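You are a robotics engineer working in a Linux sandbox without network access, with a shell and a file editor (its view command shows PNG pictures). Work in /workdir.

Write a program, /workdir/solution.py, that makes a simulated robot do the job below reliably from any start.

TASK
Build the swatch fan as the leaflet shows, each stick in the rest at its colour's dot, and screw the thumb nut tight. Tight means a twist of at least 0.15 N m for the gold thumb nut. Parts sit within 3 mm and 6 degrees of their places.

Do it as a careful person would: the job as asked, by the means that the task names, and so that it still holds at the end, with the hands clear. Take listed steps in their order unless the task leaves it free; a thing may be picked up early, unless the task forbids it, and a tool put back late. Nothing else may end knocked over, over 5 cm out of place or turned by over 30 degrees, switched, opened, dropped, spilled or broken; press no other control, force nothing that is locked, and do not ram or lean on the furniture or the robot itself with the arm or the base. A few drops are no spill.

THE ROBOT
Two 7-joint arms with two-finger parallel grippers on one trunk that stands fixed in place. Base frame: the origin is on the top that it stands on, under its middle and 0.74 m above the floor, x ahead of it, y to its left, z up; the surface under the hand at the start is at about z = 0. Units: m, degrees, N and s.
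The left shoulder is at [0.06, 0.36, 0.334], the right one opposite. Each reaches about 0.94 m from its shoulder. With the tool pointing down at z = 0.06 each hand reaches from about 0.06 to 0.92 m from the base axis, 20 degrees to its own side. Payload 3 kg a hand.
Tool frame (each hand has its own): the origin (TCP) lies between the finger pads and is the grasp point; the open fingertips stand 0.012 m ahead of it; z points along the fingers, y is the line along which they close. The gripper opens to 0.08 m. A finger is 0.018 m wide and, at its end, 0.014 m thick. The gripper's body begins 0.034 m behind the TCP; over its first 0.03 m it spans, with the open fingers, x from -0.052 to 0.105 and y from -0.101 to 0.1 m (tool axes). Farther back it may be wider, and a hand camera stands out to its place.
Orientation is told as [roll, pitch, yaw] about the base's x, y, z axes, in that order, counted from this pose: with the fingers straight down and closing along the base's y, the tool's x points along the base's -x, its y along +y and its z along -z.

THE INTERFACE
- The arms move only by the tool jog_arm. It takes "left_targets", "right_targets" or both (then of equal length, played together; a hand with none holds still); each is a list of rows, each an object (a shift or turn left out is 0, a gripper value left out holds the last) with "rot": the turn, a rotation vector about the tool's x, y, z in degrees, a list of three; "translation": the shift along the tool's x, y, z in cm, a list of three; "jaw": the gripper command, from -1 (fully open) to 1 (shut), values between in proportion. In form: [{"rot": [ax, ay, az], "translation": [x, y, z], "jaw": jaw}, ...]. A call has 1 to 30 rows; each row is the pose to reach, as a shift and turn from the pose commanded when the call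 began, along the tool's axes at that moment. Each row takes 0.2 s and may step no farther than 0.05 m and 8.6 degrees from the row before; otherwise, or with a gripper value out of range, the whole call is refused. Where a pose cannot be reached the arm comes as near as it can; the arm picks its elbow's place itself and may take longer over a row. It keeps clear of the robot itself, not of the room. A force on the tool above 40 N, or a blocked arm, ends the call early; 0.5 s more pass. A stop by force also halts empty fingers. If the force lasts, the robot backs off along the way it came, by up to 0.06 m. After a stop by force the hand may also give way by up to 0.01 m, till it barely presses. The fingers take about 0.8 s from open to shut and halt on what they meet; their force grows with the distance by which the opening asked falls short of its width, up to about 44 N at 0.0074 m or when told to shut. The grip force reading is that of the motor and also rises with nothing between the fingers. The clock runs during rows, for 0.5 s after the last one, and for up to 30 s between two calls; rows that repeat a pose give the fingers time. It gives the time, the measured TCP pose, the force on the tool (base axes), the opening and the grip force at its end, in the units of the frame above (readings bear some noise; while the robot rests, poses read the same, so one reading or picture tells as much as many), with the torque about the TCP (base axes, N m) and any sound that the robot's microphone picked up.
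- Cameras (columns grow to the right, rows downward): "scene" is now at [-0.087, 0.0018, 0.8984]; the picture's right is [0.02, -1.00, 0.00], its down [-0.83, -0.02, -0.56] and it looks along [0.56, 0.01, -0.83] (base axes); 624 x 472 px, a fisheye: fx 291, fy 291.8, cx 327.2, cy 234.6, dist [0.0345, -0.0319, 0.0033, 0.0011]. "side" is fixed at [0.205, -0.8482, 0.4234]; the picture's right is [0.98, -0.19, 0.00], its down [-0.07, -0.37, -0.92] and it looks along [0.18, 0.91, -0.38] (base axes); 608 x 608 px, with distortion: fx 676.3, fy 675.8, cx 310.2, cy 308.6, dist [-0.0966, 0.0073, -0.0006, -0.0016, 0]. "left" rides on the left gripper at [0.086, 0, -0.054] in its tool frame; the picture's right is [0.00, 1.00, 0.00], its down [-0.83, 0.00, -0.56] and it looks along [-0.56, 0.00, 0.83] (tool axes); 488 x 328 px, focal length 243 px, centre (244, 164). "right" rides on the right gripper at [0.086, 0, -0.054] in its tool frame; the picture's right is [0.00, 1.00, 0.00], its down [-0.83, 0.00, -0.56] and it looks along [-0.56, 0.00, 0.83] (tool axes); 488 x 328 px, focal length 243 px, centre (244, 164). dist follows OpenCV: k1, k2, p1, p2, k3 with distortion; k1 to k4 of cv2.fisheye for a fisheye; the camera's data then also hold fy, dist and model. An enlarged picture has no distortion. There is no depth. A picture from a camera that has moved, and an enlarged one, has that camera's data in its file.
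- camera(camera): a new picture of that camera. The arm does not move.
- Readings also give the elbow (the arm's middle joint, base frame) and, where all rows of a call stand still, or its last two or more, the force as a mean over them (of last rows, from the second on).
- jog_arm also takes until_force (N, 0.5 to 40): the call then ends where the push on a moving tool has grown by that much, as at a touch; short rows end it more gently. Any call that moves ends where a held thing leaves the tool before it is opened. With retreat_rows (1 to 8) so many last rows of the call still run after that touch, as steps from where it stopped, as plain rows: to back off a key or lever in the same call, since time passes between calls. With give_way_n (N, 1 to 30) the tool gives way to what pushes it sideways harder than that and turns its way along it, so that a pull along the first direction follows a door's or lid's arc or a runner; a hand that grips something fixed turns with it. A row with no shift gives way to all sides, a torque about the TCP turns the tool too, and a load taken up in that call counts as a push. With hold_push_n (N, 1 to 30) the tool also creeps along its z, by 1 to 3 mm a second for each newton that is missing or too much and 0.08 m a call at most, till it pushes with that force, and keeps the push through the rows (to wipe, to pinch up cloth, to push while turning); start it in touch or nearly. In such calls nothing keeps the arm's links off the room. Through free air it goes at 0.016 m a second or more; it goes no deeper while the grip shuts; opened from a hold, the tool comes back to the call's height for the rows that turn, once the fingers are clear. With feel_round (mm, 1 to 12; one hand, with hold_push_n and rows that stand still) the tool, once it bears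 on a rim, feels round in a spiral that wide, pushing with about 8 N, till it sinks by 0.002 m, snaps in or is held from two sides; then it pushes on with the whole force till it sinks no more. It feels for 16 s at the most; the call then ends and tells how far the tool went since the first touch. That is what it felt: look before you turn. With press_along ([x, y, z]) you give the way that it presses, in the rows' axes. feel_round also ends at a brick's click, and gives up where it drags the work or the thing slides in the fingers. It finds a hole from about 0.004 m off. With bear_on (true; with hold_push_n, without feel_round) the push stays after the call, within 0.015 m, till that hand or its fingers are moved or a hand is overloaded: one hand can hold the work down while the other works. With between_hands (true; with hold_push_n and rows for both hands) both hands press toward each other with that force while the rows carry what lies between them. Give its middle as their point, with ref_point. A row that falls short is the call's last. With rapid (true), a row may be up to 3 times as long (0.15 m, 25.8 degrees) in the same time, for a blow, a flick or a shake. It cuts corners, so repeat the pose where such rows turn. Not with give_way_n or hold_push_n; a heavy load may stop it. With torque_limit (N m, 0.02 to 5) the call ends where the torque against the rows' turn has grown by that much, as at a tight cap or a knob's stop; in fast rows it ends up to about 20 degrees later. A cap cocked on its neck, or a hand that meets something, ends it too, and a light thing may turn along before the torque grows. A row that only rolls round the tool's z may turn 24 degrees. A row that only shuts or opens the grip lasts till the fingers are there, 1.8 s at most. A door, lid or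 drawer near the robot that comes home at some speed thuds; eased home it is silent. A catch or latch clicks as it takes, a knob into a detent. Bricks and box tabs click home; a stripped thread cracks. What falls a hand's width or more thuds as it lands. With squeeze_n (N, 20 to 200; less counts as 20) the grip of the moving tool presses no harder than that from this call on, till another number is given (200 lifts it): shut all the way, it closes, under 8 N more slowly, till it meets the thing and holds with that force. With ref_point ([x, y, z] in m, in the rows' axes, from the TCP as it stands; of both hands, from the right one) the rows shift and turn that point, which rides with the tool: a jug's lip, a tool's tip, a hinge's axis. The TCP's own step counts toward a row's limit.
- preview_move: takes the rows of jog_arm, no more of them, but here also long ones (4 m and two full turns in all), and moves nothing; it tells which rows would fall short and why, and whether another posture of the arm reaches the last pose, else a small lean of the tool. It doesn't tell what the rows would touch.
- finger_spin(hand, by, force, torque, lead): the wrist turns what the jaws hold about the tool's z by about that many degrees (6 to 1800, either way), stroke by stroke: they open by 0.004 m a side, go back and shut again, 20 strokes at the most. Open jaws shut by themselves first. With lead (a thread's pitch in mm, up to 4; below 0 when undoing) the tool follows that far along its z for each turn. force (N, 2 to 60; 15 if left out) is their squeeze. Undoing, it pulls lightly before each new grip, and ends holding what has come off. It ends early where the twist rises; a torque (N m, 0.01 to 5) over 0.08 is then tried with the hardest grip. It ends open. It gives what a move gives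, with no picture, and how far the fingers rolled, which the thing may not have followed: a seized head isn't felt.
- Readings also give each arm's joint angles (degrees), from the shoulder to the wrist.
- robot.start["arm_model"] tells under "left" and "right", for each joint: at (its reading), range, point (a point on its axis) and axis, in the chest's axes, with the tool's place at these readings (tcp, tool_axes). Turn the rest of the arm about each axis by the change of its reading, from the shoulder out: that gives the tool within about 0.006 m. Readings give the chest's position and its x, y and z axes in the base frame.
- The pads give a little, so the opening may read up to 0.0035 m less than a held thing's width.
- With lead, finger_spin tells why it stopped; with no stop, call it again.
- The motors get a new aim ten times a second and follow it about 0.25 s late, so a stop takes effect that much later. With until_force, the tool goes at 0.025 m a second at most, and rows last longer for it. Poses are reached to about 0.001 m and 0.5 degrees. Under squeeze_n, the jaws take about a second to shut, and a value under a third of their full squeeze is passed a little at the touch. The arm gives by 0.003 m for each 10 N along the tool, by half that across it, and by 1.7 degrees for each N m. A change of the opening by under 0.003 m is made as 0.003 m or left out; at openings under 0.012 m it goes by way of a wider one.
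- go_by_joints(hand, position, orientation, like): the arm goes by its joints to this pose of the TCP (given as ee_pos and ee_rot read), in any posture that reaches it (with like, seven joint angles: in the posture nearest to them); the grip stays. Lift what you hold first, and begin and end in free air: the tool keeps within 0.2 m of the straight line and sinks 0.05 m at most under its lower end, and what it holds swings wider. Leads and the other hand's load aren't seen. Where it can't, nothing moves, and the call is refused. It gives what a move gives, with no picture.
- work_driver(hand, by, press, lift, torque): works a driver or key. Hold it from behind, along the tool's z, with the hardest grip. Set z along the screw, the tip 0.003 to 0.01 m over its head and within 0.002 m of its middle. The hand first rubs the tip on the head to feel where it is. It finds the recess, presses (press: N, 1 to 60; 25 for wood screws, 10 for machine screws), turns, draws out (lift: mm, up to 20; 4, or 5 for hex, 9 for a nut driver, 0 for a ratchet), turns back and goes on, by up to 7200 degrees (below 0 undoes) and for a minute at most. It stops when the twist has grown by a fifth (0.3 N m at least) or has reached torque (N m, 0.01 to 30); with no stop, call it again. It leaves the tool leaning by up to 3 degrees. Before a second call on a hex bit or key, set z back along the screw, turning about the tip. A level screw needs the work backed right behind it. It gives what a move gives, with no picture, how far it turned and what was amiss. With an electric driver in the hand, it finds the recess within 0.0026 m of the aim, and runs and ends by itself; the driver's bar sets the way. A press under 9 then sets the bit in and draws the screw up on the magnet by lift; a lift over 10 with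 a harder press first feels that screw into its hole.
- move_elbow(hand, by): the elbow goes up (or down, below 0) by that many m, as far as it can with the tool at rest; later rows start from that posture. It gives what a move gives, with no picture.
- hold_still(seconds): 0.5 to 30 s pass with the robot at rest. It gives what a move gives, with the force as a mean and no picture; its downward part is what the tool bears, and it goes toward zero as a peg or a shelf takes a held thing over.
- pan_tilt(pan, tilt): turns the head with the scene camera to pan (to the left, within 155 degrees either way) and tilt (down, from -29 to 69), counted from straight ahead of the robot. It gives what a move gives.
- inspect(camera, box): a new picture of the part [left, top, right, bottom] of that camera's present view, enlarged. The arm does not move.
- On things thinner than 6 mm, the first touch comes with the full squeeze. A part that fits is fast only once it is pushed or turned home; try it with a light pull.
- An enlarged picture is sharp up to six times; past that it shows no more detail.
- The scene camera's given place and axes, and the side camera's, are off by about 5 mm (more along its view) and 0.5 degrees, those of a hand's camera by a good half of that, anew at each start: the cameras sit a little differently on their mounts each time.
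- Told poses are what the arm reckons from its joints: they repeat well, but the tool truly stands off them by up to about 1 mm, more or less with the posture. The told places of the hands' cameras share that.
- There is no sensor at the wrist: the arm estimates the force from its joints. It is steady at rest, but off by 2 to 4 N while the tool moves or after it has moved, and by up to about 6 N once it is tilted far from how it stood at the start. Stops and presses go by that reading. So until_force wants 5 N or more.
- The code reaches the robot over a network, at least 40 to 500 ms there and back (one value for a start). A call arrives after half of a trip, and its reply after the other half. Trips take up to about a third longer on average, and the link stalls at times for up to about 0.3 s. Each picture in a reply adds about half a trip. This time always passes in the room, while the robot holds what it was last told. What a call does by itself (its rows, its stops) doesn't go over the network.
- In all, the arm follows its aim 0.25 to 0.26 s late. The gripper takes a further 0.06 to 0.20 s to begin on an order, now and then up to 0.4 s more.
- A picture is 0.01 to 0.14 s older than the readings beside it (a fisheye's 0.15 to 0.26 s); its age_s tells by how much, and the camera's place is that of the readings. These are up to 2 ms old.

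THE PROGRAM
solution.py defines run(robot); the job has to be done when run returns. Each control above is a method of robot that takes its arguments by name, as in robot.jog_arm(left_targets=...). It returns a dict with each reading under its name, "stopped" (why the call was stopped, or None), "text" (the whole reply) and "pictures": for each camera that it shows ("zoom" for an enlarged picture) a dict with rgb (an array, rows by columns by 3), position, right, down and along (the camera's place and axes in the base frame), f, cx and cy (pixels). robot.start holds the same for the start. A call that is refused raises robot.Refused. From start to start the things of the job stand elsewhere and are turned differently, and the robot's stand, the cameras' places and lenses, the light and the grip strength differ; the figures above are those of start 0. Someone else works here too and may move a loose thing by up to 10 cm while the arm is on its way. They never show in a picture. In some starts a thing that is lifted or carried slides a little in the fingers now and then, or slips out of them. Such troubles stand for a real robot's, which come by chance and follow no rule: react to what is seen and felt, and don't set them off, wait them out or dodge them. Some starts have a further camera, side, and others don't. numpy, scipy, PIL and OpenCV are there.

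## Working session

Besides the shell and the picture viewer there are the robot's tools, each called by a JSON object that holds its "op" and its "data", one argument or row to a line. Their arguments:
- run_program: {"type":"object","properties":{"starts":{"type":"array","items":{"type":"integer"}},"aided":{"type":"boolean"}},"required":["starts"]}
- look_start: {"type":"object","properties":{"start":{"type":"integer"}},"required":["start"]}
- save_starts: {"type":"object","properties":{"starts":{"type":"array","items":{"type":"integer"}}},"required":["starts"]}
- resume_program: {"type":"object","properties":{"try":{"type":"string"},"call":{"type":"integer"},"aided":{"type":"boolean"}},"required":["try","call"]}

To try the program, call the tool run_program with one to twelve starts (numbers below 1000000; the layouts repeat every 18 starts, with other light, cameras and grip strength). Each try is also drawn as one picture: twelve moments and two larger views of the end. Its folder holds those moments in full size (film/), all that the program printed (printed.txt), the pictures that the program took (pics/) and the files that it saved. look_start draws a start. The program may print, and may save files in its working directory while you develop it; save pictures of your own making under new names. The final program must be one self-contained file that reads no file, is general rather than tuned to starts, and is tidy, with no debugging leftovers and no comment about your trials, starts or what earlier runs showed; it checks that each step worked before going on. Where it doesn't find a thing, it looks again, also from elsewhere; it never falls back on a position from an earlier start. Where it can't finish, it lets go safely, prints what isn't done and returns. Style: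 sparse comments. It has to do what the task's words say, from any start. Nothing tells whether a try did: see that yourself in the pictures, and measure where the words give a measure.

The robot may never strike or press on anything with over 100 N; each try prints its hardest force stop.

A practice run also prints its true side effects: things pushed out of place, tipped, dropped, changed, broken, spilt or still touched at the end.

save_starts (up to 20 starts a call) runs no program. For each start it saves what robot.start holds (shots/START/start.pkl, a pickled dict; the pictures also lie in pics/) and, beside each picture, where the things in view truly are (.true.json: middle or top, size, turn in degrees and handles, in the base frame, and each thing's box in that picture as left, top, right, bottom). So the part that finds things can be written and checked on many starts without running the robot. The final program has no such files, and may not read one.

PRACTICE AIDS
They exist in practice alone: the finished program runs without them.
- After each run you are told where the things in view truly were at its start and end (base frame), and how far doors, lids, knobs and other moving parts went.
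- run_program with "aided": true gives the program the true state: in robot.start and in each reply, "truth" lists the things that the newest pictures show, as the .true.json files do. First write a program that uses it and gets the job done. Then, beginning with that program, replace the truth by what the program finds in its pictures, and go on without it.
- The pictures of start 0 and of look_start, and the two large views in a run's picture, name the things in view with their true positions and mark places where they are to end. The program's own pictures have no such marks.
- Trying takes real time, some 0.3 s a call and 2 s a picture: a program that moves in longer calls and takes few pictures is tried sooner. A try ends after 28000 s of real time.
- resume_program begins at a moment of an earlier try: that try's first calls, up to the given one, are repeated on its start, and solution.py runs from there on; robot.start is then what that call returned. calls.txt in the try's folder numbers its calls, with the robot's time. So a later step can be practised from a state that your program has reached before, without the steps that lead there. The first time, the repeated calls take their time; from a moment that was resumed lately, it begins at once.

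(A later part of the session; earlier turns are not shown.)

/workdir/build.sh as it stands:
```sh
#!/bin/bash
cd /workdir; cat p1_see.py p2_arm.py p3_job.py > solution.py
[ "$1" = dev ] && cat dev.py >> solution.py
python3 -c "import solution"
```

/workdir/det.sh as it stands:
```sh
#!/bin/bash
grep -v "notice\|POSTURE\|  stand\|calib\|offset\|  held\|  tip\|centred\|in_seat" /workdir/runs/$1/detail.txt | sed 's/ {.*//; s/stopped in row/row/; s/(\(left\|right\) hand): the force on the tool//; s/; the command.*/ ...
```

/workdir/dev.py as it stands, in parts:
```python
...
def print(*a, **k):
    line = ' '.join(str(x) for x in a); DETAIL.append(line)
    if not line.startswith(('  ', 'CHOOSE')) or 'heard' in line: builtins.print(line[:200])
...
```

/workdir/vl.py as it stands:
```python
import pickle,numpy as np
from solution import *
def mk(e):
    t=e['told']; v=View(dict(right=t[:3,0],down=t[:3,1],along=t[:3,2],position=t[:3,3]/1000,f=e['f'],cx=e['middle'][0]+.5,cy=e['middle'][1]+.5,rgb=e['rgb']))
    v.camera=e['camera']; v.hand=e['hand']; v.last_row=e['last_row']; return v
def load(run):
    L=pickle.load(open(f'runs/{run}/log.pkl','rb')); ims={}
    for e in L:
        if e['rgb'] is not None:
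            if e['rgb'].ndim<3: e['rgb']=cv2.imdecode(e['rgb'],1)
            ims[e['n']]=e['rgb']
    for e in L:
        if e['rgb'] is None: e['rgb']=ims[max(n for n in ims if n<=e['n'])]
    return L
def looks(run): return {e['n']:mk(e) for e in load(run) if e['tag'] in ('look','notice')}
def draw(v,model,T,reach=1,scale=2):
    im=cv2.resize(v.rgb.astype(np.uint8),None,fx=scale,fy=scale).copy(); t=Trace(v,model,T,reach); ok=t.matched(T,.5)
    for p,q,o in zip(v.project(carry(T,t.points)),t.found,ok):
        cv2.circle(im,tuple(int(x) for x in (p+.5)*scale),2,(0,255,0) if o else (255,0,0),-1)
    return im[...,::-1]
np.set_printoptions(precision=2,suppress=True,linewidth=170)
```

{"op": "run_program", "data": {
  "starts": [126,127,128,129,130,131,132,133,134,135,136,137]
}}

```text
start 126: the program ran to its end; ended at 670 s after 384 calls; force stops 0; side effects: none; picture: runs/051_start126/film.png
truly, at the start (base frame, m): swatch stand middle [0.297, -0.04, 0.028], turned -92.0 degrees; purple display stick middle [0.35, 0.212, 0.019], turned -103.0 degrees; blue display stick middle [0.299, -0.284, 0.019], turned -92.0 degrees; teal display stick middle [0.297, -0.326, 0.019], turned -92.0 degrees; green display stick middle [0.368, 0.294, 0.019], turned -103.0 degrees; yellow display stick middle [0.341, 0.171, 0.019], turned -103.0 degrees; orange display stick middle [0.301, -0.242, 0.019], turned -92.0 degrees; red display stick middle [0.359, 0.253, 0.019], turned -103.0 degrees; gold thumb nut middle [0.291, -0.368, 0.015], turned 88.0 degrees; swatch fan leaflet middle [0.537, -0.158, 0.133], turned -83.0 degrees; parts board middle [0.299, -0.305, 0.009], turned -92.0 degrees; parts board middle [0.355, 0.232, 0.009],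 turned -103.0 degrees
truly, at the end (base frame, m): swatch stand middle [0.296, -0.038, 0.028], turned -93.0 degrees; purple display stick middle [0.261, 0.021, 0.026], turned -18.0 degrees; blue display stick middle [0.283, 0.009, 0.029], turned -43.0 degrees; teal display stick middle [0.299, -0.012, 0.032], turned -67.0 degrees; green display stick middle [0.303, -0.038, 0.035], turned -92.0 degrees; yellow display stick middle [0.296, -0.063, 0.038], turned -118.0 degrees; orange display stick middle [0.28, -0.082, 0.041], turned -142.0 degrees; red display stick middle [0.255, -0.094, 0.044], turned -168.0 degrees; gold thumb nut middle [0.244, -0.036, 0.052], turned -84.0 degrees; swatch fan leaflet middle [0.537, -0.158, 0.133], turned -83.0 degrees; purple towel middle [0.368, 0.464, 0.023], its own corners [[0.29, 0.528, 0.003], [0.362, 0.411, 0.002], [0.479, 0.407, 0.003], [0.334, 0.546, 0.011]], 25% lying open; parts board middle [0.355, 0.232, 0.009], turned -103.0 degrees; parts board middle [0.299, -0.305, 0.009], turned -92.0 degrees
The fan is built and the nut is tight.
END t 670.2 calls 384

start 127: the program ran to its end; ended at 876 s after 462 calls; force stops 1, the hardest at 40 N; side effects: none; picture: runs/051_start127/film.png
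truly, at the start (base frame, m): swatch stand middle [0.246, 0.078, 0.028], turned 4.0 degrees; purple display stick middle [0.303, 0.289, 0.019], turned -101.0 degrees; blue display stick middle [0.29, -0.189, 0.019], turned -87.0 degrees; teal display stick middle [0.293, -0.231, 0.019], turned -87.0 degrees; green display stick middle [0.319, 0.371, 0.019], turned -101.0 degrees; yellow display stick middle [0.295, 0.247, 0.019], turned -101.0 degrees; orange display stick middle [0.288, -0.147, 0.019], turned -87.0 degrees; red display stick middle [0.311, 0.33, 0.019], turned -101.0 degrees; gold thumb nut middle [0.291, -0.273, 0.015], turned 93.0 degrees; swatch fan leaflet middle [0.564, 0.079, 0.133], turned -89.0 degrees; parts board middle [0.292, -0.21, 0.009], turned -87.0 degrees
truly, at the end (base frame, m): swatch stand middle [0.245, 0.08, 0.028], turned 4.0 degrees; purple display stick middle [0.19, 0.037, 0.026], turned 79.0 degrees; blue display stick middle [0.2, 0.061, 0.029], turned 54.0 degrees; teal display stick middle [0.219, 0.078, 0.032], turned 29.0 degrees; green display stick middle [0.245, 0.085, 0.035], turned 4.0 degrees; yellow display stick middle [0.27, 0.081, 0.038], turned -21.0 degrees; orange display stick middle [0.291, 0.068, 0.041], turned -46.0 degrees; red display stick middle [0.305, 0.045, 0.044], turned -72.0 degrees; gold thumb nut middle [0.248, 0.027, 0.052], turned 101.0 degrees; swatch fan leaflet middle [0.564, 0.079, 0.133], turned -89.0 degrees; parts board middle [0.308, 0.309, 0.009], turned -101.0 degrees; purple towel middle [0.368, 0.564, 0.023], its own corners [[0.29, 0.628, 0.003], [0.362, 0.511, 0.002], [0.479, 0.507, 0.003], [0.333, 0.646, 0.011]], 25% lying open
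red stick: the stick is not seen in the fingers
The fan is built and the nut is tight.
END t 875.8 calls 462

start 128: the program ran to its end; ended at 753 s after 454 calls; force stops 0; side effects: none; picture: runs/051_start128/film.png
truly, at the start (base frame, m): swatch stand middle [0.237, -0.049, 0.028], turned 158.0 degrees; purple display stick middle [0.297, 0.199, 0.019], turned -90.0 degrees; blue display stick middle [0.309, -0.289, 0.019], turned -90.0 degrees; teal display stick middle [0.309, -0.331, 0.019], turned -90.0 degrees; green display stick middle [0.297, 0.283, 0.019], turned -90.0 degrees; yellow display stick middle [0.298, 0.157, 0.019], turned -90.0 degrees; orange display stick middle [0.309, -0.247, 0.019], turned -90.0 degrees; red display stick middle [0.297, 0.241, 0.019], turned -90.0 degrees; gold thumb nut middle [0.305, -0.373, 0.015], turned 90.0 degrees; swatch fan leaflet middle [0.53, 0.014, 0.133], turned -86.0 degrees; parts board middle [0.31, -0.31, 0.009], turned -90.0 degrees
truly, at the end (base frame, m): swatch stand middle [0.238, -0.05, 0.028], turned 158.0 degrees; purple display stick middle [0.305, -0.036, 0.026], turned -127.0 degrees; blue display stick middle [0.285, -0.052, 0.029], turned -152.0 degrees; teal display stick middle [0.261, -0.059, 0.032], turned -177.0 degrees; green display stick middle [0.236, -0.056, 0.035], turned 158.0 degrees; yellow display stick middle [0.214, -0.041, 0.038], turned 133.0 degrees; orange display stick middle [0.201, -0.019, 0.041], turned 108.0 degrees; red display stick middle [0.199, 0.007, 0.044], turned 82.0 degrees; gold thumb nut middle [0.258, 0.0, 0.052], turned 30.0 degrees; purple towel middle [0.368, 0.464, 0.023], its own corners [[0.29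, 0.528, 0.003], [0.362, 0.411, 0.002], [0.479, 0.407, 0.003], [0.334, 0.546, 0.011]], 25% lying open; parts board middle [0.31, -0.31, 0.009], turned -90.0 degrees; swatch fan leaflet middle [0.53, 0.014, 0.133], turned -86.0 degrees; parts board middle [0.298, 0.22, 0.009], turned -90.0 degrees
nut: the nut is not where it was
The fan is built and the nut is tight.
END t 753.0 calls 454

start 129: the program ran to its end; ended at 1119 s after 590 calls; force stops 0; side effects: none; picture: runs/051_start129/film.png
truly, at the start (base frame, m): swatch stand middle [0.316, -0.042, 0.028], turned -84.0 degrees; purple display stick middle [0.324, 0.211, 0.019], turned -93.0 degrees; blue display stick middle [0.285, -0.303, 0.019], turned -89.0 degrees; teal display stick middle [0.286, -0.345, 0.019], turned -89.0 degrees; green display stick middle [0.328, 0.295, 0.019], turned -93.0 degrees; yellow display stick middle [0.322, 0.169, 0.019], turned -93.0 degrees; orange display stick middle [0.285, -0.261, 0.019], turned -89.0 degrees; red display stick middle [0.326, 0.253, 0.019], turned -93.0 degrees; gold thumb nut middle [0.275, -0.381, 0.015], turned 102.0 degrees; swatch fan leaflet middle [0.562, -0.161, 0.133], turned -86.0 degrees; parts board middle [0.326, 0.232, 0.009], turned -93.0 degrees; parts board middle [0.287, -0.324, 0.009], turned -89.0 degrees
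truly, at the end (base frame, m): swatch stand middle [0.315, -0.041, 0.028], turned -85.0 degrees; purple display stick middle [0.272, 0.012, 0.026], turned -10.0 degrees; blue display stick middle [0.297, 0.002, 0.029], turned -34.0 degrees; teal display stick middle [0.313, -0.016, 0.032], turned -60.0 degrees; green display stick middle [0.322, -0.04, 0.035], turned -84.0 degrees; yellow display stick middle [0.319, -0.066, 0.038], turned -110.0 degrees; orange display stick middle [0.305, -0.088, 0.041], turned -135.0 degrees; red display stick middle [0.282, -0.102, 0.044], turned -160.0 degrees; gold thumb nut middle [0.263, -0.046, 0.052], turned -69.0 degrees; swatch fan leaflet middle [0.562, -0.161, 0.133], turned -86.0 degrees; purple towel middle [0.368, 0.464, 0.023], its own corners [[0.29, 0.528, 0.003], [0.362, 0.411, 0.002], [0.479, 0.407, 0.003], [0.334, 0.546, 0.011]], 25% lying open; parts board middle [0.326, 0.232, 0.009], turned -93.0 degrees; parts board middle [0.287, -0.324, 0.009], turned -89.0 degrees
The fan is built and the nut is tight.
END t 1119.1 calls 590

start 130: the program ran to its end; ended at 639 s after 384 calls; force stops 0; side effects: none; picture: runs/051_start130/film.png
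truly, at the start (base frame, m): swatch stand middle [0.334, -0.05, 0.028], turned -84.0 degrees; purple display stick middle [0.294, 0.216, 0.019], turned -86.0 degrees; blue display stick middle [0.308, -0.295, 0.019], turned -92.0 degrees; teal display stick middle [0.306, -0.337, 0.019], turned -92.0 degrees; green display stick middle [0.288, 0.3, 0.019], turned -86.0 degrees; yellow display stick middle [0.297, 0.174, 0.019], turned -86.0 degrees; orange display stick middle [0.31, -0.253, 0.019], turned -92.0 degrees; red display stick middle [0.291, 0.258, 0.019], turned -86.0 degrees; gold thumb nut middle [0.3, -0.379, 0.015], turned 88.0 degrees; swatch fan leaflet middle [0.573, -0.032, 0.133], turned -89.0 degrees; parts board middle [0.308, -0.316, 0.009], turned -92.0 degrees
truly, at the end (base frame, m): swatch stand middle [0.334, -0.05, 0.028], turned -84.0 degrees; purple display stick middle [0.29, 0.002, 0.026], turned -9.0 degrees; blue display stick middle [0.313, -0.006, 0.029], turned -33.0 degrees; teal display stick middle [0.331, -0.025, 0.032], turned -59.0 degrees; green display stick middle [0.34, -0.049, 0.035], turned -84.0 degrees; yellow display stick middle [0.338, -0.074, 0.038], turned -109.0 degrees; orange display stick middle [0.324, -0.097, 0.041], turned -134.0 degrees; red display stick middle [0.302, -0.111, 0.044], turned -159.0 degrees; gold thumb nut middle [0.281, -0.056, 0.052], turned 96.0 degrees; purple towel middle [0.368, 0.464, 0.023], its own corners [[0.29, 0.528, 0.003], [0.362, 0.411, 0.002], [0.479, 0.407, 0.003], [0.334, 0.546, 0.011]], 25% lying open; swatch fan leaflet middle [0.573, -0.032, 0.133], turned -89.0 degrees; parts board middle [0.308, -0.316, 0.009], turned -92.0 degrees; parts board middle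 [0.294, 0.237, 0.009], turned -86.0 degrees
The fan is built and the nut is tight.
END t 638.9 calls 384

start 131: the program ran to its end; ended at 679 s after 405 calls; force stops 0; side effects: none; picture: runs/051_start131/film.png
truly, at the start (base frame, m): swatch stand middle [0.322, 0.115, 0.028], turned -93.0 degrees; purple display stick middle [0.339, 0.358, 0.019], turned -91.0 degrees; blue display stick middle [0.299, -0.132, 0.019], turned -89.0 degrees; teal display stick middle [0.3, -0.174, 0.019], turned -89.0 degrees; green display stick middle [0.341, 0.442, 0.019], turned -91.0 degrees; yellow display stick middle [0.338, 0.316, 0.019], turned -91.0 degrees; orange display stick middle [0.299, -0.09, 0.019], turned -89.0 degrees; red display stick middle [0.34, 0.4, 0.019], turned -91.0 degrees; gold thumb nut middle [0.296, -0.216, 0.015], turned 91.0 degrees; swatch fan leaflet middle [0.546, 0.028, 0.133], turned -93.0 degrees; parts board middle [0.34, 0.379, 0.009], turned -91.0 degrees; parts board middle [0.3, -0.153, 0.009], turned -89.0 degrees; purple towel middle [0.368, 0.614, 0.023], its own corners [[0.29, 0.678, 0.003], [0.362, 0.561, 0.002], [0.479, 0.557, 0.003], [0.333, 0.696, 0.011]], 25% lying open
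truly, at the end (base frame, m): swatch stand middle [0.322, 0.116, 0.028], turned -93.0 degrees; purple display stick middle [0.287, 0.176, 0.026], turned -18.0 degrees; blue display stick middle [0.309, 0.163, 0.029], turned -43.0 degrees; teal display stick middle [0.324, 0.142, 0.032], turned -68.0 degrees; green display stick middle [0.328, 0.116, 0.035], turned -93.0 degrees; yellow display stick middle [0.321, 0.092, 0.038], turned -118.0 degrees; orange display stick middle [0.304, 0.072, 0.041], turned -144.0 degrees; red display stick middle [0.28, 0.061, 0.044], turned -169.0 degrees; gold thumb nut middle [0.269, 0.119, 0.052], turned -119.0 degrees; parts board middle [0.34, 0.379, 0.009], turned -91.0 degrees; swatch fan leaflet middle [0.546, 0.028, 0.133], turned -93.0 degrees; purple towel middle [0.368, 0.614, 0.023], its own corners [[0.29, 0.678, 0.003], [0.362, 0.561, 0.002], [0.479, 0.557, 0.003], [0.333, 0.696, 0.011]], 25% lying open
The fan is built and the nut is tight.
END t 679.3 calls 405

start 132: the program ran to its end; ended at 695 s after 460 calls; force stops 0; side effects: none; picture: runs/051_start132/film.png
truly, at the start (base frame, m): swatch stand middle [0.186, -0.002, 0.028], turned -94.0 degrees; purple display stick middle [0.249, 0.24, 0.019], turned -95.0 degrees; blue display stick middle [0.275, -0.243, 0.019], turned -94.0 degrees; teal display stick middle [0.272, -0.285, 0.019], turned -94.0 degrees; green display stick middle [0.257, 0.324, 0.019], turned -95.0 degrees; yellow display stick middle [0.245, 0.198, 0.019], turned -95.0 degrees; orange display stick middle [0.278, -0.201, 0.019], turned -94.0 degrees; red display stick middle [0.253, 0.282, 0.019], turned -95.0 degrees; gold thumb nut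 middle [0.265, -0.326, 0.015], turned 86.0 degrees; swatch fan leaflet middle [0.527, 0.003, 0.133], turned -91.0 degrees; parts board middle [0.274, -0.264, 0.009], turned -94.0 degrees
truly, at the end (base frame, m): swatch stand middle [0.186, -0.001, 0.028], turned -95.0 degrees; purple display stick middle [0.153, 0.059, 0.026], turned -20.0 degrees; blue display stick middle [0.174, 0.046, 0.029], turned -44.0 degrees; teal display stick middle [0.189, 0.024, 0.032], turned -70.0 degrees; green display stick middle [0.193, -0.001, 0.035], turned -94.0 degrees; yellow display stick middle [0.185, -0.026, 0.038], turned -120.0 degrees; orange display stick middle [0.167, -0.045, 0.041], turned -145.0 degrees; red display stick middle [0.143, -0.055, 0.044], turned -171.0 degrees; gold thumb nut middle [0.133, 0.003, 0.052], turned 123.0 degrees; purple towel middle [0.318, 0.514, 0.023], its own corners [[0.24, 0.578, 0.003], [0.312, 0.461, 0.002], [0.429, 0.457, 0.003], [0.283, 0.596, 0.011]], 25% lying open; swatch fan leaflet middle [0.527, 0.003, 0.133], turned -91.0 degrees; parts board middle [0.274, -0.264, 0.009], turned -94.0 degrees
The fan is built and the nut is tight.
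END t 695.1 calls 460

start 133: the program ran to its end; ended at 637 s after 411 calls; force stops 0; side effects: none; picture: runs/051_start133/film.png
truly, at the start (base frame, m): swatch stand middle [0.274, 0.102, 0.028], turned 104.0 degrees; purple display stick middle [0.319, 0.349, 0.019], turned -89.0 degrees; blue display stick middle [0.309, -0.139, 0.019], turned -90.0 degrees; teal display stick middle [0.309, -0.181, 0.019], turned -90.0 degrees; green display stick middle [0.317, 0.433, 0.019], turned -89.0 degrees; yellow display stick middle [0.32, 0.307, 0.019], turned -89.0 degrees; orange display stick middle [0.309, -0.097, 0.019], turned -90.0 degrees; red display stick middle [0.318, 0.391, 0.019], turned -89.0 degrees; gold thumb nut middle [0.305, -0.223, 0.015], turned 90.0 degrees; swatch fan leaflet middle [0.598, 0.115, 0.133], turned -83.0 degrees; parts board middle [0.319, 0.37, 0.009], turned -89.0 degrees; parts board middle [0.31, -0.16, 0.009], turned -90.0 degrees; purple towel middle [0.368, 0.614, 0.023], its own corners [[0.29, 0.678, 0.003], [0.362, 0.561, 0.002], [0.479, 0.557, 0.003], [0.333, 0.696, 0.011]], 25% lying open
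truly, at the end (base frame, m): swatch stand middle [0.274, 0.102, 0.028], turned 104.0 degrees; purple display stick middle [0.325, 0.055, 0.026], turned 180.0 degrees; blue display stick middle [0.3, 0.061, 0.029], turned 154.0 degrees; teal display stick middle [0.28, 0.077, 0.032], turned 129.0 degrees; green display stick middle [0.268, 0.1, 0.035], turned 105.0 degrees; yellow display stick middle [0.267, 0.126, 0.038], turned 79.0 degrees; orange display stick middle [0.277, 0.149, 0.041], turned 54.0 degrees; red display stick middle [0.297, 0.167, 0.044], turned 29.0 degrees; gold thumb nut middle [0.325, 0.115, 0.052], turned 66.0 degrees; swatch fan leaflet middle [0.598, 0.115, 0.133], turned -83.0 degrees; parts board middle [0.319, 0.37, 0.009], turned -89.0 degrees; purple towel middle [0.368, 0.614, 0.023], its own corners [[0.29, 0.678, 0.003], [0.362, 0.561, 0.002], [0.479, 0.557, 0.003], [0.333, 0.696, 0.011]], 25% lying open
The fan is built and the nut is tight.
END t 637.3 calls 411

start 134: the program ran to its end; ended at 644 s after 393 calls; force stops 0; side effects: none; picture: runs/051_start134/film.png
truly, at the start (base frame, m): swatch stand middle [0.319, 0.065, 0.028], turned -85.0 degrees; purple display stick middle [0.309, 0.299, 0.019], turned -90.0 degrees; blue display stick middle [0.307, -0.203, 0.019], turned -90.0 degrees; teal display stick middle [0.308, -0.245, 0.019], turned -90.0 degrees; green display stick middle [0.309, 0.383, 0.019], turned -90.0 degrees; yellow display stick middle [0.309, 0.257, 0.019], turned -90.0 degrees; orange display stick middle [0.307, -0.161, 0.019], turned -90.0 degrees; red display stick middle [0.309, 0.341, 0.019], turned -90.0 degrees; gold thumb nut middle [0.261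, -0.295, 0.015], turned 104.0 degrees; swatch fan leaflet middle [0.58, 0.119, 0.133], turned -77.0 degrees; parts board middle [0.308, -0.224, 0.009], turned -90.0 degrees
truly, at the end (base frame, m): swatch stand middle [0.318, 0.067, 0.028], turned -87.0 degrees; purple display stick middle [0.277, 0.122, 0.026], turned -12.0 degrees; blue display stick middle [0.3, 0.112, 0.029], turned -36.0 degrees; teal display stick middle [0.317, 0.092, 0.032], turned -61.0 degrees; green display stick middle [0.325, 0.068, 0.035], turned -87.0 degrees; yellow display stick middle [0.321, 0.042, 0.038], turned -112.0 degrees; orange display stick middle [0.306, 0.021, 0.041], turned -137.0 degrees; red display stick middle [0.283, 0.007, 0.044], turned -162.0 degrees; gold thumb nut middle [0.265, 0.064, 0.052], turned 170.0 degrees; swatch fan leaflet middle [0.58, 0.119, 0.133], turned -77.0 degrees; parts board middle [0.31, 0.32, 0.009], turned -90.0 degrees; purple towel middle [0.368, 0.564, 0.023], its own corners [[0.29, 0.628, 0.003], [0.362, 0.511, 0.002], [0.479, 0.507, 0.003], [0.334, 0.646, 0.011]], 25% lying open; parts board middle [0.308, -0.224, 0.009], turned -90.0 degrees
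The fan is built and the nut is tight.
END t 643.6 calls 393

start 135: the program ran to its end; ended at 1014 s after 616 calls; force stops 0; side effects: none; picture: runs/051_start135/film.png
truly, at the start (base frame, m): swatch stand middle [0.228, 0.038, 0.028], turned -14.0 degrees; purple display stick middle [0.31, 0.253, 0.019], turned -92.0 degrees; blue display stick middle [0.276, -0.247, 0.019], turned -92.0 degrees; teal display stick middle [0.274, -0.289, 0.019], turned -92.0 degrees; green display stick middle [0.313, 0.337, 0.019], turned -92.0 degrees; yellow display stick middle [0.308, 0.211, 0.019], turned -92.0 degrees; orange display stick middle [0.277, -0.205, 0.019], turned -92.0 degrees; red display stick middle [0.311, 0.295, 0.019], turned -92.0 degrees; gold thumb nut middle [0.268, -0.331, 0.015], turned 88.0 degrees; swatch fan leaflet middle [0.565, 0.033, 0.133], turned -83.0 degrees; parts board middle [0.276, -0.268, 0.009], turned -92.0 degrees
truly, at the end (base frame, m): swatch stand middle [0.227, 0.038, 0.028], turned -14.0 degrees; purple display stick middle [0.162, 0.015, 0.026], turned 61.0 degrees; blue display stick middle [0.179, 0.035, 0.029], turned 36.0 degrees; teal display stick middle [0.203, 0.045, 0.032], turned 11.0 degrees; green display stick middle [0.228, 0.044, 0.035], turned -14.0 degrees; yellow display stick middle [0.251, 0.033, 0.038], turned -39.0 degrees; orange display stick middle [0.267, 0.012, 0.041], turned -65.0 degrees; red display stick middle [0.273, -0.013, 0.044], turned -90.0 degrees; gold thumb nut middle [0.214, -0.013, 0.052], turned -91.0 degrees; purple towel middle [0.368, 0.514, 0.023], its own corners [[0.29, 0.578, 0.003], [0.362, 0.461, 0.002], [0.479, 0.457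, 0.003], [0.334, 0.596, 0.011]], 25% lying open; swatch fan leaflet middle [0.565, 0.033, 0.133], turned -83.0 degrees; parts board middle [0.311, 0.274, 0.009], turned -92.0 degrees; parts board middle [0.276, -0.268, 0.009], turned -92.0 degrees
     TEXT heard: thud | stopped (left hand): the held thing left the tool; the commanded pose is now the measured one
nut: the left arm did not get to its goal
nut: the nut is not seen in the fingers
     TEXT heard: thud | stopped (right hand): the held thing left the tool; the commanded pose is now the measured one
nut: the right arm did not get to its goal
nut: the nut lies too near another thing for this hold
The fan is built and the nut is tight.
END t 1014.2 calls 616

start 136: the program ran to its end; ended at 754 s after 431 calls; force stops 0; side effects: none; picture: runs/051_start136/film.png
truly, at the start (base frame, m): swatch stand middle [0.229, 0.016, 0.028], turned 9.0 degrees; purple display stick middle [0.253, 0.231, 0.019], turned -93.0 degrees; blue display stick middle [0.26, -0.236, 0.019], turned -92.0 degrees; teal display stick middle [0.258, -0.278, 0.019], turned -92.0 degrees; green display stick middle [0.258, 0.314, 0.019], turned -93.0 degrees; yellow display stick middle [0.251, 0.189, 0.019], turned -93.0 degrees; orange display stick middle [0.261, -0.194, 0.019], turned -92.0 degrees; red display stick middle [0.255, 0.272, 0.019], turned -93.0 degrees; gold thumb nut middle [0.23, -0.321, 0.015], turned 44.0 degrees; swatch fan leaflet middle [0.518, 0.033, 0.133], turned -96.0 degrees; parts board middle [0.255, 0.251, 0.009], turned -93.0 degrees; parts board middle [0.26, -0.257, 0.009], turned -92.0 degrees
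truly, at the end (base frame, m): swatch stand middle [0.229, 0.017, 0.028], turned 10.0 degrees; purple display stick middle [0.179, -0.031, 0.026], turned 85.0 degrees; blue display stick middle [0.187, -0.005, 0.029], turned 60.0 degrees; teal display stick middle [0.205, 0.013, 0.032], turned 35.0 degrees; green display stick middle [0.227, 0.023, 0.035], turned 10.0 degrees; yellow display stick middle [0.253, 0.022, 0.038], turned -15.0 degrees; orange display stick middle [0.276, 0.01, 0.041], turned -41.0 degrees; red display stick middle [0.292, -0.011, 0.044], turned -66.0 degrees; gold thumb nut middle [0.238, -0.035, 0.052], turned 160.0 degrees; swatch fan leaflet middle [0.518, 0.033, 0.133], turned -96.0 degrees; purple towel middle [0.318, 0.514, 0.023], its own corners [[0.24, 0.578, 0.003], [0.312, 0.461, 0.002], [0.429, 0.457, 0.003], [0.283, 0.596, 0.011]], 25% lying open
The fan is built and the nut is tight.
END t 754.1 calls 431

start 137: the program ran to its end; ended at 671 s after 455 calls; force stops 0; side effects: none; picture: runs/051_start137/film.png
truly, at the start (base frame, m): swatch stand middle [0.294, -0.046, 0.028], turned -86.0 degrees; purple display stick middle [0.301, 0.213, 0.019], turned -92.0 degrees; blue display stick middle [0.305, -0.283, 0.019], turned -87.0 degrees; teal display stick middle [0.307, -0.325, 0.019], turned -87.0 degrees; green display stick middle [0.304, 0.297, 0.019], turned -92.0 degrees; yellow display stick middle [0.3, 0.171, 0.019], turned -92.0 degrees; orange display stick middle [0.303, -0.241, 0.019], turned -87.0 degrees; red display stick middle [0.303, 0.255, 0.019], turned -92.0 degrees; gold thumb nut middle [0.267, -0.37, 0.015], turned -162.0 degrees; swatch fan leaflet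 middle [0.573, -0.06, 0.133], turned -75.0 degrees; parts board middle [0.307, -0.304, 0.009], turned -87.0 degrees
truly, at the end (base frame, m): swatch stand middle [0.293, -0.046, 0.028], turned -86.0 degrees; purple display stick middle [0.252, 0.009, 0.026], turned -11.0 degrees; blue display stick middle [0.275, -0.001, 0.029], turned -36.0 degrees; teal display stick middle [0.292, -0.02, 0.032], turned -61.0 degrees; green display stick middle [0.299, -0.045, 0.035], turned -86.0 degrees; yellow display stick middle [0.296, -0.071, 0.038], turned -111.0 degrees; orange display stick middle [0.282, -0.092, 0.041], turned -137.0 degrees; red display stick middle [0.259, -0.105, 0.044], turned -163.0 degrees; gold thumb nut middle [0.24, -0.049, 0.052], turned 45.0 degrees; purple towel middle [0.368, 0.464, 0.023], its own corners [[0.29, 0.528, 0.003], [0.362, 0.411, 0.002], [0.479, 0.407, 0.003], [0.334, 0.546, 0.011]], 25% lying open; swatch fan leaflet middle [0.573, -0.06, 0.133], turned -75.0 degrees; parts board middle [0.307, -0.304, 0.009], turned -87.0 degrees; parts board middle [0.303, 0.234, 0.009], turned -92.0 degrees
The fan is built and the nut is tight.
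END t 671.0 calls 455
```

```bash
cd /workdir; ./det.sh 051_start127 | sed -n '/CHOOSE red/,/CHOOSE nut/p' | head -50; echo =====; ./det.sh 051_start129 | sed -n '/CHOOSE nut/,$p' | grep -v "nut on post" | awk '/^   twist/{printf "%s ",$3; next}{print}' | head -30
```

```text
CHOOSE red right 0
   stick 244 [254.06 341.68  20.79 -11.34   0.87   0.05]
   stick 246 [253.98 341.59  19.93 -11.34   0.27  -0.33]
   stick 248 [253.87 341.64  19.81 -11.3    0.09   0.34]
   pinch 250 10.0 39.9
  # 252 jog_arm right 431.4 [0.3225, 0.3269, 0.1128] [0.0, -0.1, -11.3]  F [0.9, -0.1, -1.2] 0.0 31.1 row 3 (right hand): the held thing left the tool
red stick: the stick is not seen in the fingers
CHOOSE red view right 0
   stick 272 [257.03 351.29  20.98 -18.65   1.02   0.54]
   settled 272 [257.17 351.24  19.81 -18.64   0.     0.34] True
CHOOSE red right 0/60
   settled 275 [257.33 351.52  19.81 -18.62   0.     0.41] True
   settled 277 [257.22 351.49  19.81 -18.59   0.     0.55] True
   pinch 280 10.0 39.9
CHOOSE red place 0
CHOOSE red right 12
   stick 295 [253.42 341.79  21.32 -11.65   1.03  -0.56]
   stick 297 [253.11 341.68  20.66 -11.64   0.61  -0.82]
   stick 299 [253.24 341.71  20.2  -11.62   0.35  -0.62]
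   pinch 301 10.0 40.3
CHOOSE nut left 330/0
=====
CHOOSE nut left 150/0
0.0   # 292 go_by_joints REFUSED it found no way there; nothing moved
   nut 295 [ 274.83 -381.37   20.2 ] in hand [ -4.24  -9.49 -94.96] 
   nut 297 [ 275.21 -381.81   21.14] in hand [ -0.48   0.16 -25.2 ] 
   nut 299 [ 275.23 -382.22   21.44] in hand [ 0.19  0.4  -0.84] 
   pinch 301 23.900000000000002 19.6
  # 304 go_by_joints REFUSED it found no way there; nothing moved
  # 315 jog_arm left 542.4 [0.2628, -0.0465, 0.0644] [0.1, -0.1, -0.3]  F [0.6, -0.4, 1.4] 0.0239 20.0 row 17  changed by as much as was asked
0.0    strokes left 2.0 (np.float64(-17.68822898454013), 200)
   strokes right 2.0 (np.float64(211.0879108531975), 200)
CHOOSE strokes left
0.01 -0.04 -0.02 0.1 0.02 -0.04 0.02 -0.02 0.02 -0.04 -0.01 -0.05 0.02 0.05 0.02 0.01 0.1 -0.04 0.13 0.04 0.16 0.07 0.04 0.02 0.0 0.16 0.03 0.22 0.06 0.03 0.07 -0.03 0.17 -0.05 0.1 0.11 0.09 0.1 -0.08 0.05 -0.07 0.12 0.03 0.17 0.07 -0.09 0.1 0.09 0.22 The fan is built and the nut is tight.
END t 1119.1 calls 590
```

```bash
cd /workdir && ./det.sh 051_start135 | sed -n '/CHOOSE nut/,$p' | grep -v "nut on post\|twist" | head -70; for d in runs/051*; do echo -n "$(basename $d) grip $(grep '^   pinch' $d/detail.txt | head -1 | awk '{print $4}'): "; sed -n '/CHOOSE strokes/,$p' $d/detail.txt | grep "^   twist" | tail -9 | awk '{printf "%s ",$3}'; grep "nut on post" $d/detail.txt | tail -1; done
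```

```text
CHOOSE nut left 180/0
  # 289 go_by_joints REFUSED it found no way there; nothing moved
  # 292 go_by_joints REFUSED it found no way there; nothing moved
   nut 295 [ 267.32 -332.07   20.66] in hand [ -0.9    0.25 -94.41] 
   nut 297 [ 267.7  -332.08   21.32] in hand [ -0.78   0.16 -25.64] 
   nut 299 [ 267.75 -332.16   21.35] in hand [-0.34  0.15 -1.33] 
   pinch 301 24.299999999999997 23.9
  # 306 go_by_joints left 417.7 [0.2187, -0.0322, 0.1712] [0.1, -0.6, -9.9] [62.4, -4.7, 5.8, 151.7, -0.1, 32.7, 58.3] F [0.4, 1.7, -0.9] 0.0 18.5 stopped (left hand): th
     heard: thud | stopped (left hand): the held thing left the tool
nut: the left arm did not get to its goal
   strokes left 2.0 (np.float64(-21.085999675659394), 200)
   strokes right 2.0 (np.float64(220.04580786137308), 200)
CHOOSE strokes left
CHOOSE nut left -90.0/55
   nut 332 [219.38 -40.25  29.81] in hand [ 73.61   1.38 -42.51] 
   nut 334 [219.42 -40.5   27.08] in hand [  7.71   0.12 -35.03] 
   nut 336 [219.55 -40.51  27.44] in hand [ 4.5   0.35 -8.84] 
   pinch 338 23.400000000000002 24.4
CHOOSE nut place 0
   strokes left 2.0 (np.float64(-21.35867750384145), 200)
   strokes right 2.0 (np.float64(219.89467143810202), 200)
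CHOOSE strokes right
CHOOSE nut right 210/0
   nut 369 [304.5  294.94  19.46] in hand [  1.22  -1.26 -95.87] 
   nut 371 [304.9  295.15  20.24] in hand [ -0.36  -0.34 -25.58] 
   nut 373 [306.53 295.91  22.03] in hand [-1.98  0.05  0.71] 
   pinch 375 23.8 24.2
nut: the nut is not seen in the fingers
CHOOSE nut place 1
  # 387 go_by_joints right 573.0 [0.2806, 0.1476, 0.1244] [0.9, 0.1, 83.6] [63.9, 19.6, 2.4, 126.5, 0.0, 34.4, -17.3] F [1.9, 0.6, -1.1] 0.0 19.3 stopped (right hand): th
     heard: thud | stopped (right hand): the held thing left the tool
nut: the right arm did not get to its goal
   strokes left 2.0 (np.float64(-21.11035884749697), 200)
   strokes right 2.0 (np.float64(219.81975896158457), 200)
CHOOSE strokes right
CHOOSE nut right 30/0
   nut 415 [278.68 137.75  12.76] in hand [   6.35    1.01 -102.85] 
   nut 417 [279.01 138.02  12.02] in hand [  0.34  -0.18 -26.3 ] 
nut: the nut lies too near another thing for this hold
   strokes left 2.0 (np.float64(-20.942678856835897), 200)
   strokes right 2.0 (np.float64(219.96301907507126), 200)
CHOOSE strokes left
CHOOSE nut right 250/0
   nut 443 [278.15 136.48  11.96] in hand [   1.69   -1.27 -103.15] 
   nut 445 [278.72 136.85  12.84] in hand [ -0.97  -0.23 -25.27] 
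   nut 447 [279.34 138.05  13.8 ] in hand [-1.61 -0.29 -0.32] 
   pinch 449 24.1 24.2
CHOOSE nut place 2
   strokes left 2.0 (np.float64(-20.945047137601136), 200)
   strokes right 2.0 (np.float64(219.7938359586895), 200)
CHOOSE strokes right
CHOOSE nut right 0/0
   nut 474 [303.52 211.06  20.66] in hand [  0.95  -0.51 -94.77] 
   nut 476 [303.22 211.18  21.16] in hand [ -0.23   0.81 -25.57] 
   nut 478 [302.62 211.51  21.43] in hand [-0.42  0.64 -1.29] 
   pinch 480 23.7 24.2
  # 495 jog_arm right 777.6 [0.2143, -0.0133, 0.0677] [0.0, 0.0, 0.1]  F [1.3, 1.0, 1.4] 0.0237 24.3 row 17  changed by as much as was asked
   strokes left 2.0 (np.float64(-20.881394974399313), 200)
   strokes right 2.0 (np.float64(220.1098186063267), 200)
CHOOSE strokes left
  # 580 jog_arm left 965.0 [0.2144, -0.0133, 0.0599] [0.0, -0.1, -50.7]  F [0.1, 0.7, -1.0] 0.024 24.0 row 5 (left hand): the torque grew by the amount asked
The fan is built and the nut is tight.
END t 1014.2 calls 616
051_start126 grip 31.3: 0.02 0.01 0.02 0.01 0.01 0.0 0.01 0.27 0.29    nut on post 378 [-0.95  1.13 58.11]
051_start127 grip 40.1: -0.03 0.03 0.04 0.01 0.04 -0.13 0.16 0.22 0.25    nut on post 456 [ 0.12  0.96 57.98]
051_start128 grip 26.2: 0.02 0.05 0.02 0.03 0.01 0.0 0.18 0.03 0.22    nut on post 448 [ 0.04  0.4  58.25]
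051_start129 grip 20.0: -0.07 0.12 0.03 0.17 0.07 -0.09 0.1 0.09 0.22    nut on post 584 [-0.65  0.52 58.09]
051_start130 grip 31.3: 0.01 0.01 -0.02 0.06 -0.04 -0.04 -0.01 0.3 0.18    nut on post 378 [-0.61  0.16 58.55]
051_start131 grip 25.1: 0.01 0.04 0.01 0.02 0.23 0.0 0.15 0.01 0.2    nut on post 398 [ 0.67  0.95 59.02]
051_start132 grip 40.1: -0.01 -0.02 -0.02 0.03 0.01 0.03 0.23 0.05 0.26    nut on post 454 [ 0.63  0.43 57.8 ]
051_start133 grip 30.0: -0.02 -0.01 0.03 -0.05 0.04 -0.06 0.31 0.05 0.29    nut on post 405 [-0.59  0.35 57.99]
051_start134 grip 38.7: 0.03 0.01 -0.04 0.01 -0.03 0.04 0.24 0.01 0.33    nut on post 387 [-0.37  2.14 57.58]
051_start135 grip 24.1: 0.03 -0.1 0.02 -0.01 0.17 0.04 0.18 0.01 0.19    nut on post 610 [-0.01  0.37 58.24]
051_start136 grip 34.1: 0.01 -0.01 0.03 0.0 0.03 -0.06 0.29 0.06 0.42    nut on post 425 [-0.4   0.31 58.57]
051_start137 grip 32.2: 0.0 -0.04 -0.01 -0.02 -0.01 0.35 0.07 -0.06 0.19    nut on post 449 [-0.54  0.   58.44]
```

```bash
cd /workdir && grep -n "  # " runs/051_start127/detail.txt | grep -v "REFUSED\|POSTURE" | cut -c1-330; cat runs/0[2-5]*/detail.txt | grep -a "^   pinch" | awk '{print int($4)}' | sort -n | uniq -c | awk '{printf "%s:%s ",$2,$1}'
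```

```text
130:  # 252 jog_arm right 431.4 [0.3225, 0.3269, 0.1128] [0.0, -0.1, -11.3]  F [0.9, -0.1, -1.2] 0.0 31.1 stopped in row 3 (right hand): the held thing left the tool; the commanded pose is now the measured one
176:  # 356 jog_arm left 630.1 [0.25, 0.0257, 0.0652] [0.1, 0.0, -0.1]  F [0.5, -0.8, 1.3] 0.0239 40.4 stopped in row 16 (left hand): the force on the tool passed its limit at 40 N (the readings are from after the stop); the commanded pose is now the me
187:  # 376 jog_arm left 679.8 [0.2487, 0.0258, 0.0648] [-0.1, 0.0, -166.8]  F [0.2, -0.7, 0.2] 0.0241 31.2 stopped in row 20 (left hand): the torque grew by the amount asked; the commanded pose is now the measured one
190:  # 382 jog_arm left 695.1 [0.2489, 0.0259, 0.0644] [0.3, -0.1, 173.9]  F [-1.4, -1.1, 0.9] 0.0241 30.7 stopped in row 22 (left hand): the torque grew by the amount asked; the commanded pose is now the measured one
209:  # 436 jog_arm left 831.3 [0.2496, 0.0262, 0.0602] [0.1, -0.1, -67.2]  F [-1.7, -1.5, 0.9] 0.0241 32.2 stopped in row 8 (left hand): the torque grew by the amount asked; the commanded pose is now the measured one
19:8 20:18 21:27 22:23 23:62 24:91 25:28 26:18 27:5 28:7 29:31 30:31 31:12 32:22 33:37 34:29 35:28 36:9 37:7 38:11 39:13 40:40 41:30 42:5 43:26 44:23 
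```

```bash
cd /workdir && sed -n 162,216p runs/051_start127/detail.txt | cut -c1-200; grep -a "row 1[0-9] .*changed by" runs/04[0-9]*/detail.txt runs/051*/detail.txt | cut -c1-140 | head -30; grep -ac "passed its limit" runs/0[2-5]*/detail.txt | grep -v ":0"
```

```text
   in_seat 323 True [-0.59  0.4   0.85 -0.6  -0.29 -0.69]
CHOOSE nut left 330/0 {'l0/0': 0.0, 'l90/0': 1.2, 'l120/0': 0.0, 'l150/0': 0.0, 'l180/0': 0.0, 'l270/0': 0.0, 'l300/0': 0.0, 'l330/0': 0.0, 'l10/0': 0.0, 'l100/0': 0.2, 'l130/0': 0.0, 'l160/0': 0.0, '
   twist 325 0.0
   nut 334 [ 292.79 -273.91   20.33] in hand [ 11.81  -1.52 -94.53] 
   nut 336 [ 292.46 -273.69   20.93] in hand [  0.07   0.07 -24.8 ] 
   nut 338 [ 292.39 -273.41   21.33] in hand [-0.44 -0.14 -0.7 ] 
   pinch 340 24.0 40.3
   held nut 341 [-0.69  0.53 -0.52] [  42.7  -297.99   60.79]
   stand 346 [250.75  24.47  -0.51  94.78]
   held nut 348 [-1.16  0.51 -0.24] [13.14 -0.42 82.65]
   tip 349 [-1.4  0.8  0. ] 0.59
   held nut 352 [-1.12  0.52 -0.28] [-0.12 -0.96 74.32]
   held nut 355 [-1.16  0.52 -0.26] [-0.25  0.15 75.06]
   centred 355 True
  # 356 jog_arm left 630.1 [0.25, 0.0257, 0.0652] [0.1, 0.0, -0.1]  F [0.5, -0.8, 1.3] 0.0239 40.4 stopped in row 16 (left hand): the force on the tool passed its limit at 40 N (the readings are from 
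   held nut 357 [-0.43  0.65 -0.93] [ 0.45  0.28 63.95]
   twist 358 0.03
   strokes left 2.0 (np.float64(-14.521621013876384), 200)
   strokes right 2.0 (np.float64(217.90612279941865), 200)
CHOOSE strokes left {'left': 2.0, 'right': 2.5}
   twist 360 -0.01
   stand 362 [250.06  25.16  -0.79  94.61]
   nut on post 366 [-0.41  0.22 64.37]
   twist 371 -0.02
   nut on post 373 [ 0.45  0.14 63.33]
  # 376 jog_arm left 679.8 [0.2487, 0.0258, 0.0648] [-0.1, 0.0, -166.8]  F [0.2, -0.7, 0.2] 0.0241 31.2 stopped in row 20 (left hand): the torque grew by the amount asked; the commanded pose is now th
   twist 377 0.02
   nut on post 379 [ 0.42  0.21 63.14]
  # 382 jog_arm left 695.1 [0.2489, 0.0259, 0.0644] [0.3, -0.1, 173.9]  F [-1.4, -1.1, 0.9] 0.0241 30.7 stopped in row 22 (left hand): the torque grew by the amount asked; the commanded pose is now th
   twist 383 -0.02
   nut on post 385 [ 0.36  0.12 62.51]
   twist 389 -0.03
   nut on post 391 [ 0.36  0.15 61.97]
   twist 395 -0.03
   nut on post 397 [ 0.46  0.29 61.44]
   twist 401 -0.02
   nut on post 403 [ 0.45  0.44 60.97]
   twist 407 -0.03
   nut on post 409 [ 0.46  0.66 60.43]
   twist 413 0.03
   nut on post 415 [ 0.19  0.61 59.96]
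   twist 419 0.04
   nut on post 421 [ 0.43  0.92 59.23]
   twist 425 0.01
   nut on post 427 [ 0.15  0.58 58.8 ]
   twist 431 0.04
   nut on post 433 [ 0.43  0.8  58.07]
  # 436 jog_arm left 831.3 [0.2496, 0.0262, 0.0602] [0.1, -0.1, -67.2]  F [-1.7, -1.5, 0.9] 0.0241 32.2 stopped in row 8 (left hand): the torque grew by the amount asked; the commanded pose is now the
   twist 437 -0.13
   nut on post 439 [ 0.5   1.05 57.95]
   twist 443 0.16
   twist 448 0.22
   nut on post 450 [ 0.42  0.83 58.1 ]
   twist 454 0.25
   nut on post 456 [ 0.12  0.96 57.98]
runs/040_start108/detail.txt:  # 397 jog_arm left 798.9 [0.2437, -0.0368, 0.065] [-0.1, 0.2, -0.2]  F [-2.0, 1.1, 0.5] 0.024 44.2 stopped in
runs/040_start109/detail.txt:  # 304 jog_arm left 419.9 [0.2498, 0.0245, 0.0643] [0.0, 0.0, -0.2]  F [0.2, 0.1, 1.0] 0.0241 40.1 stopped in 
runs/040_start112/detail.txt:  # 302 jog_arm left 440.2 [0.2807, -0.0551, 0.0659] [-0.1, 0.0, -0.2]  F [-0.2, -0.6, 1.3] 0.0242 32.5 stopped
runs/040_start113/detail.txt:  # 288 jog_arm left 380.3 [0.2694, 0.1194, 0.0643] [0.0, 0.0, -59.9]  F [-2.1, 0.8, 0.1] 0.024 41.2 stopped in
runs/040_start114/detail.txt:  # 308 jog_arm left 435.7 [0.1321, 0.0031, 0.0647] [0.0, 0.1, -150.2]  F [-0.1, -1.4, 1.7] 0.0239 28.8 stopped
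runs/040_start115/detail.txt:  # 116 jog_arm left 194.0 [0.2709, 0.0711, 0.0361] [0.2, 0.2, -141.1]  F [-0.4, 0.1, -0.8] 0.0097 34.9 stopped
runs/040_start115/detail.txt:  # 305 jog_arm left 504.5 [0.3256, 0.1151, 0.0685] [0.1, -0.2, -0.2]  F [0.7, -1.5, -0.5] 0.0243 35.2 stopped 
runs/040_start116/detail.txt:  # 314 jog_arm left 579.4 [0.2659, 0.0616, 0.0651] [0.2, 0.1, -29.9]  F [-1.6, 0.2, 0.6] 0.0238 23.1 stopped i
runs/043_start119/detail.txt:  # 298 jog_arm left 436.9 [0.2402, -0.05, 0.0651] [0.1, 0.1, -0.1]  F [-0.7, 1.5, -1.0] 0.0237 24.8 stopped in
runs/043_start121/detail.txt:  # 298 jog_arm left 548.2 [0.2728, -0.03, 0.0646] [-0.1, 0.1, -0.1]  F [-1.9, 0.6, -0.9] 0.0241 31.3 stopped i
runs/043_start123/detail.txt:  # 502 jog_arm left 881.8 [0.2188, 0.0062, 0.0655] [0.0, -0.2, 0.2]  F [0.1, 3.6, 1.4] 0.0241 25.0 stopped in 
runs/043_start125/detail.txt:  # 300 jog_arm left 443.8 [0.2058, 0.0548, 0.0661] [0.1, 0.0, -60.2]  F [-1.1, 0.7, 0.4] 0.0241 24.2 stopped i
runs/047_start122/detail.txt:  # 318 jog_arm left 601.4 [0.2204, -0.0393, 0.065] [-0.2, -0.1, 0.0]  F [2.2, 1.4, 1.8] 0.0241 33.0 stopped in
runs/049_start122/detail.txt:  # 73 jog_arm right 745.5 [0.2124, -0.3632, 0.0315] [0.4, 48.2, 20.5]  F [0.3, 1.9, 4.4] 0.034 0.0 stopped in 
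runs/049_start122/detail.txt:  # 137 jog_arm right 910.9 [0.2127, -0.3646, 0.0314] [0.3, 48.1, 20.2]  F [-2.2, 1.5, 3.9] 0.034 0.0 stopped i
runs/049_start122/detail.txt:  # 200 jog_arm right 1073.8 [0.2125, -0.364, 0.0316] [-0.1, 48.0, 20.1]  F [-1.5, 2.3, 3.8] 0.034 0.1 stopped 
runs/049_start122/detail.txt:  # 240 jog_arm right 1178.7 [0.209, -0.3602, 0.0332] [-0.1, 54.9, 19.8]  F [-2.0, 1.9, 2.8] 0.034 0.1 stopped 
runs/049_start122/detail.txt:  # 266 jog_arm right 1244.6 [0.1921, -0.3703, 0.0308] [0.6, 54.8, -19.5]  F [-1.7, 1.1, 4.3] 0.034 0.1 stopped
runs/051_start126/detail.txt:  # 295 jog_arm left 465.2 [0.2441, -0.0363, 0.0648] [0.0, -0.1, -0.2]  F [-0.9, -0.8, -0.3] 0.0242 30.7 stoppe
runs/051_start129/detail.txt:  # 315 jog_arm left 542.4 [0.2628, -0.0465, 0.0644] [0.1, -0.1, -0.3]  F [0.6, -0.4, 1.4] 0.0239 20.0 stopped 
runs/051_start131/detail.txt:  # 293 jog_arm left 438.8 [0.2682, 0.1198, 0.0665] [-0.1, 0.0, -60.1]  F [-0.2, 0.5, 2.7] 0.0237 25.2 stopped 
runs/051_start132/detail.txt:  # 306 jog_arm left 425.4 [0.133, 0.0031, 0.0643] [0.0, 0.0, -60.1]  F [1.8, -0.8, 1.2] 0.0241 39.6 stopped in
runs/051_start135/detail.txt:  # 495 jog_arm right 777.6 [0.2143, -0.0133, 0.0677] [0.0, 0.0, 0.1]  F [1.3, 1.0, 1.4] 0.0237 24.3 stopped in
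runs/051_start136/detail.txt:  # 326 jog_arm right 531.4 [0.2376, -0.0357, 0.0651] [0.0, -0.2, 0.2]  F [2.0, -3.3, 3.5] 0.0241 33.9 stopped 
runs/026_start10/detail.txt:2
runs/026_start12/detail.txt:4
runs/026_start16/detail.txt:1
runs/026_start17/detail.txt:2
runs/034_start2/detail.txt:1
runs/035_start13/detail.txt:1
runs/035_start3/detail.txt:1
runs/035_start5/detail.txt:1
runs/051_start127/detail.txt:1
```

```bash
cd /workdir && ./build.sh && python3 - <<'EOF'
from vl import *
V=looks('051_start135'); ns=[n for n in sorted(V) if 328<n<384]; print(ns)
sel=[n for n in ns if V[n].f>900][-6:]
ims=[]
for n in sel:
    im=V[n].rgb.astype(np.uint8).copy(); cv2.putText(im,str(n),(5,20),0,.6,(255,255,0),2); ims.append(im)
cv2.imwrite('a.png',np.vstack([np.hstack(ims[i:i+3]) for i in range(0,6,3)])[...,::-1])
EOF
sed -n '/pinch 375/,/place 1/p' runs/051_start135/detail.txt | cut -c1-150
```

```text
[331, 332, 334, 336, 349, 358, 360, 362, 368, 369, 371, 373, 376, 381, 383]
   pinch 375 23.8 24.2
   held nut 376 [-1.95  0.53  0.6 ] [ 92.33 308.89  62.12]
   stand 381 [215.37 -13.38  -0.45  76.87]
nut: the nut is not seen in the fingers
CHOOSE nut place 1 {0: 0.0, 1: 0.3, 2: 0.5, 3: 0.8, 4: 1.0, 5: 1.3, 6: 1.5, 7: 1.8}
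```

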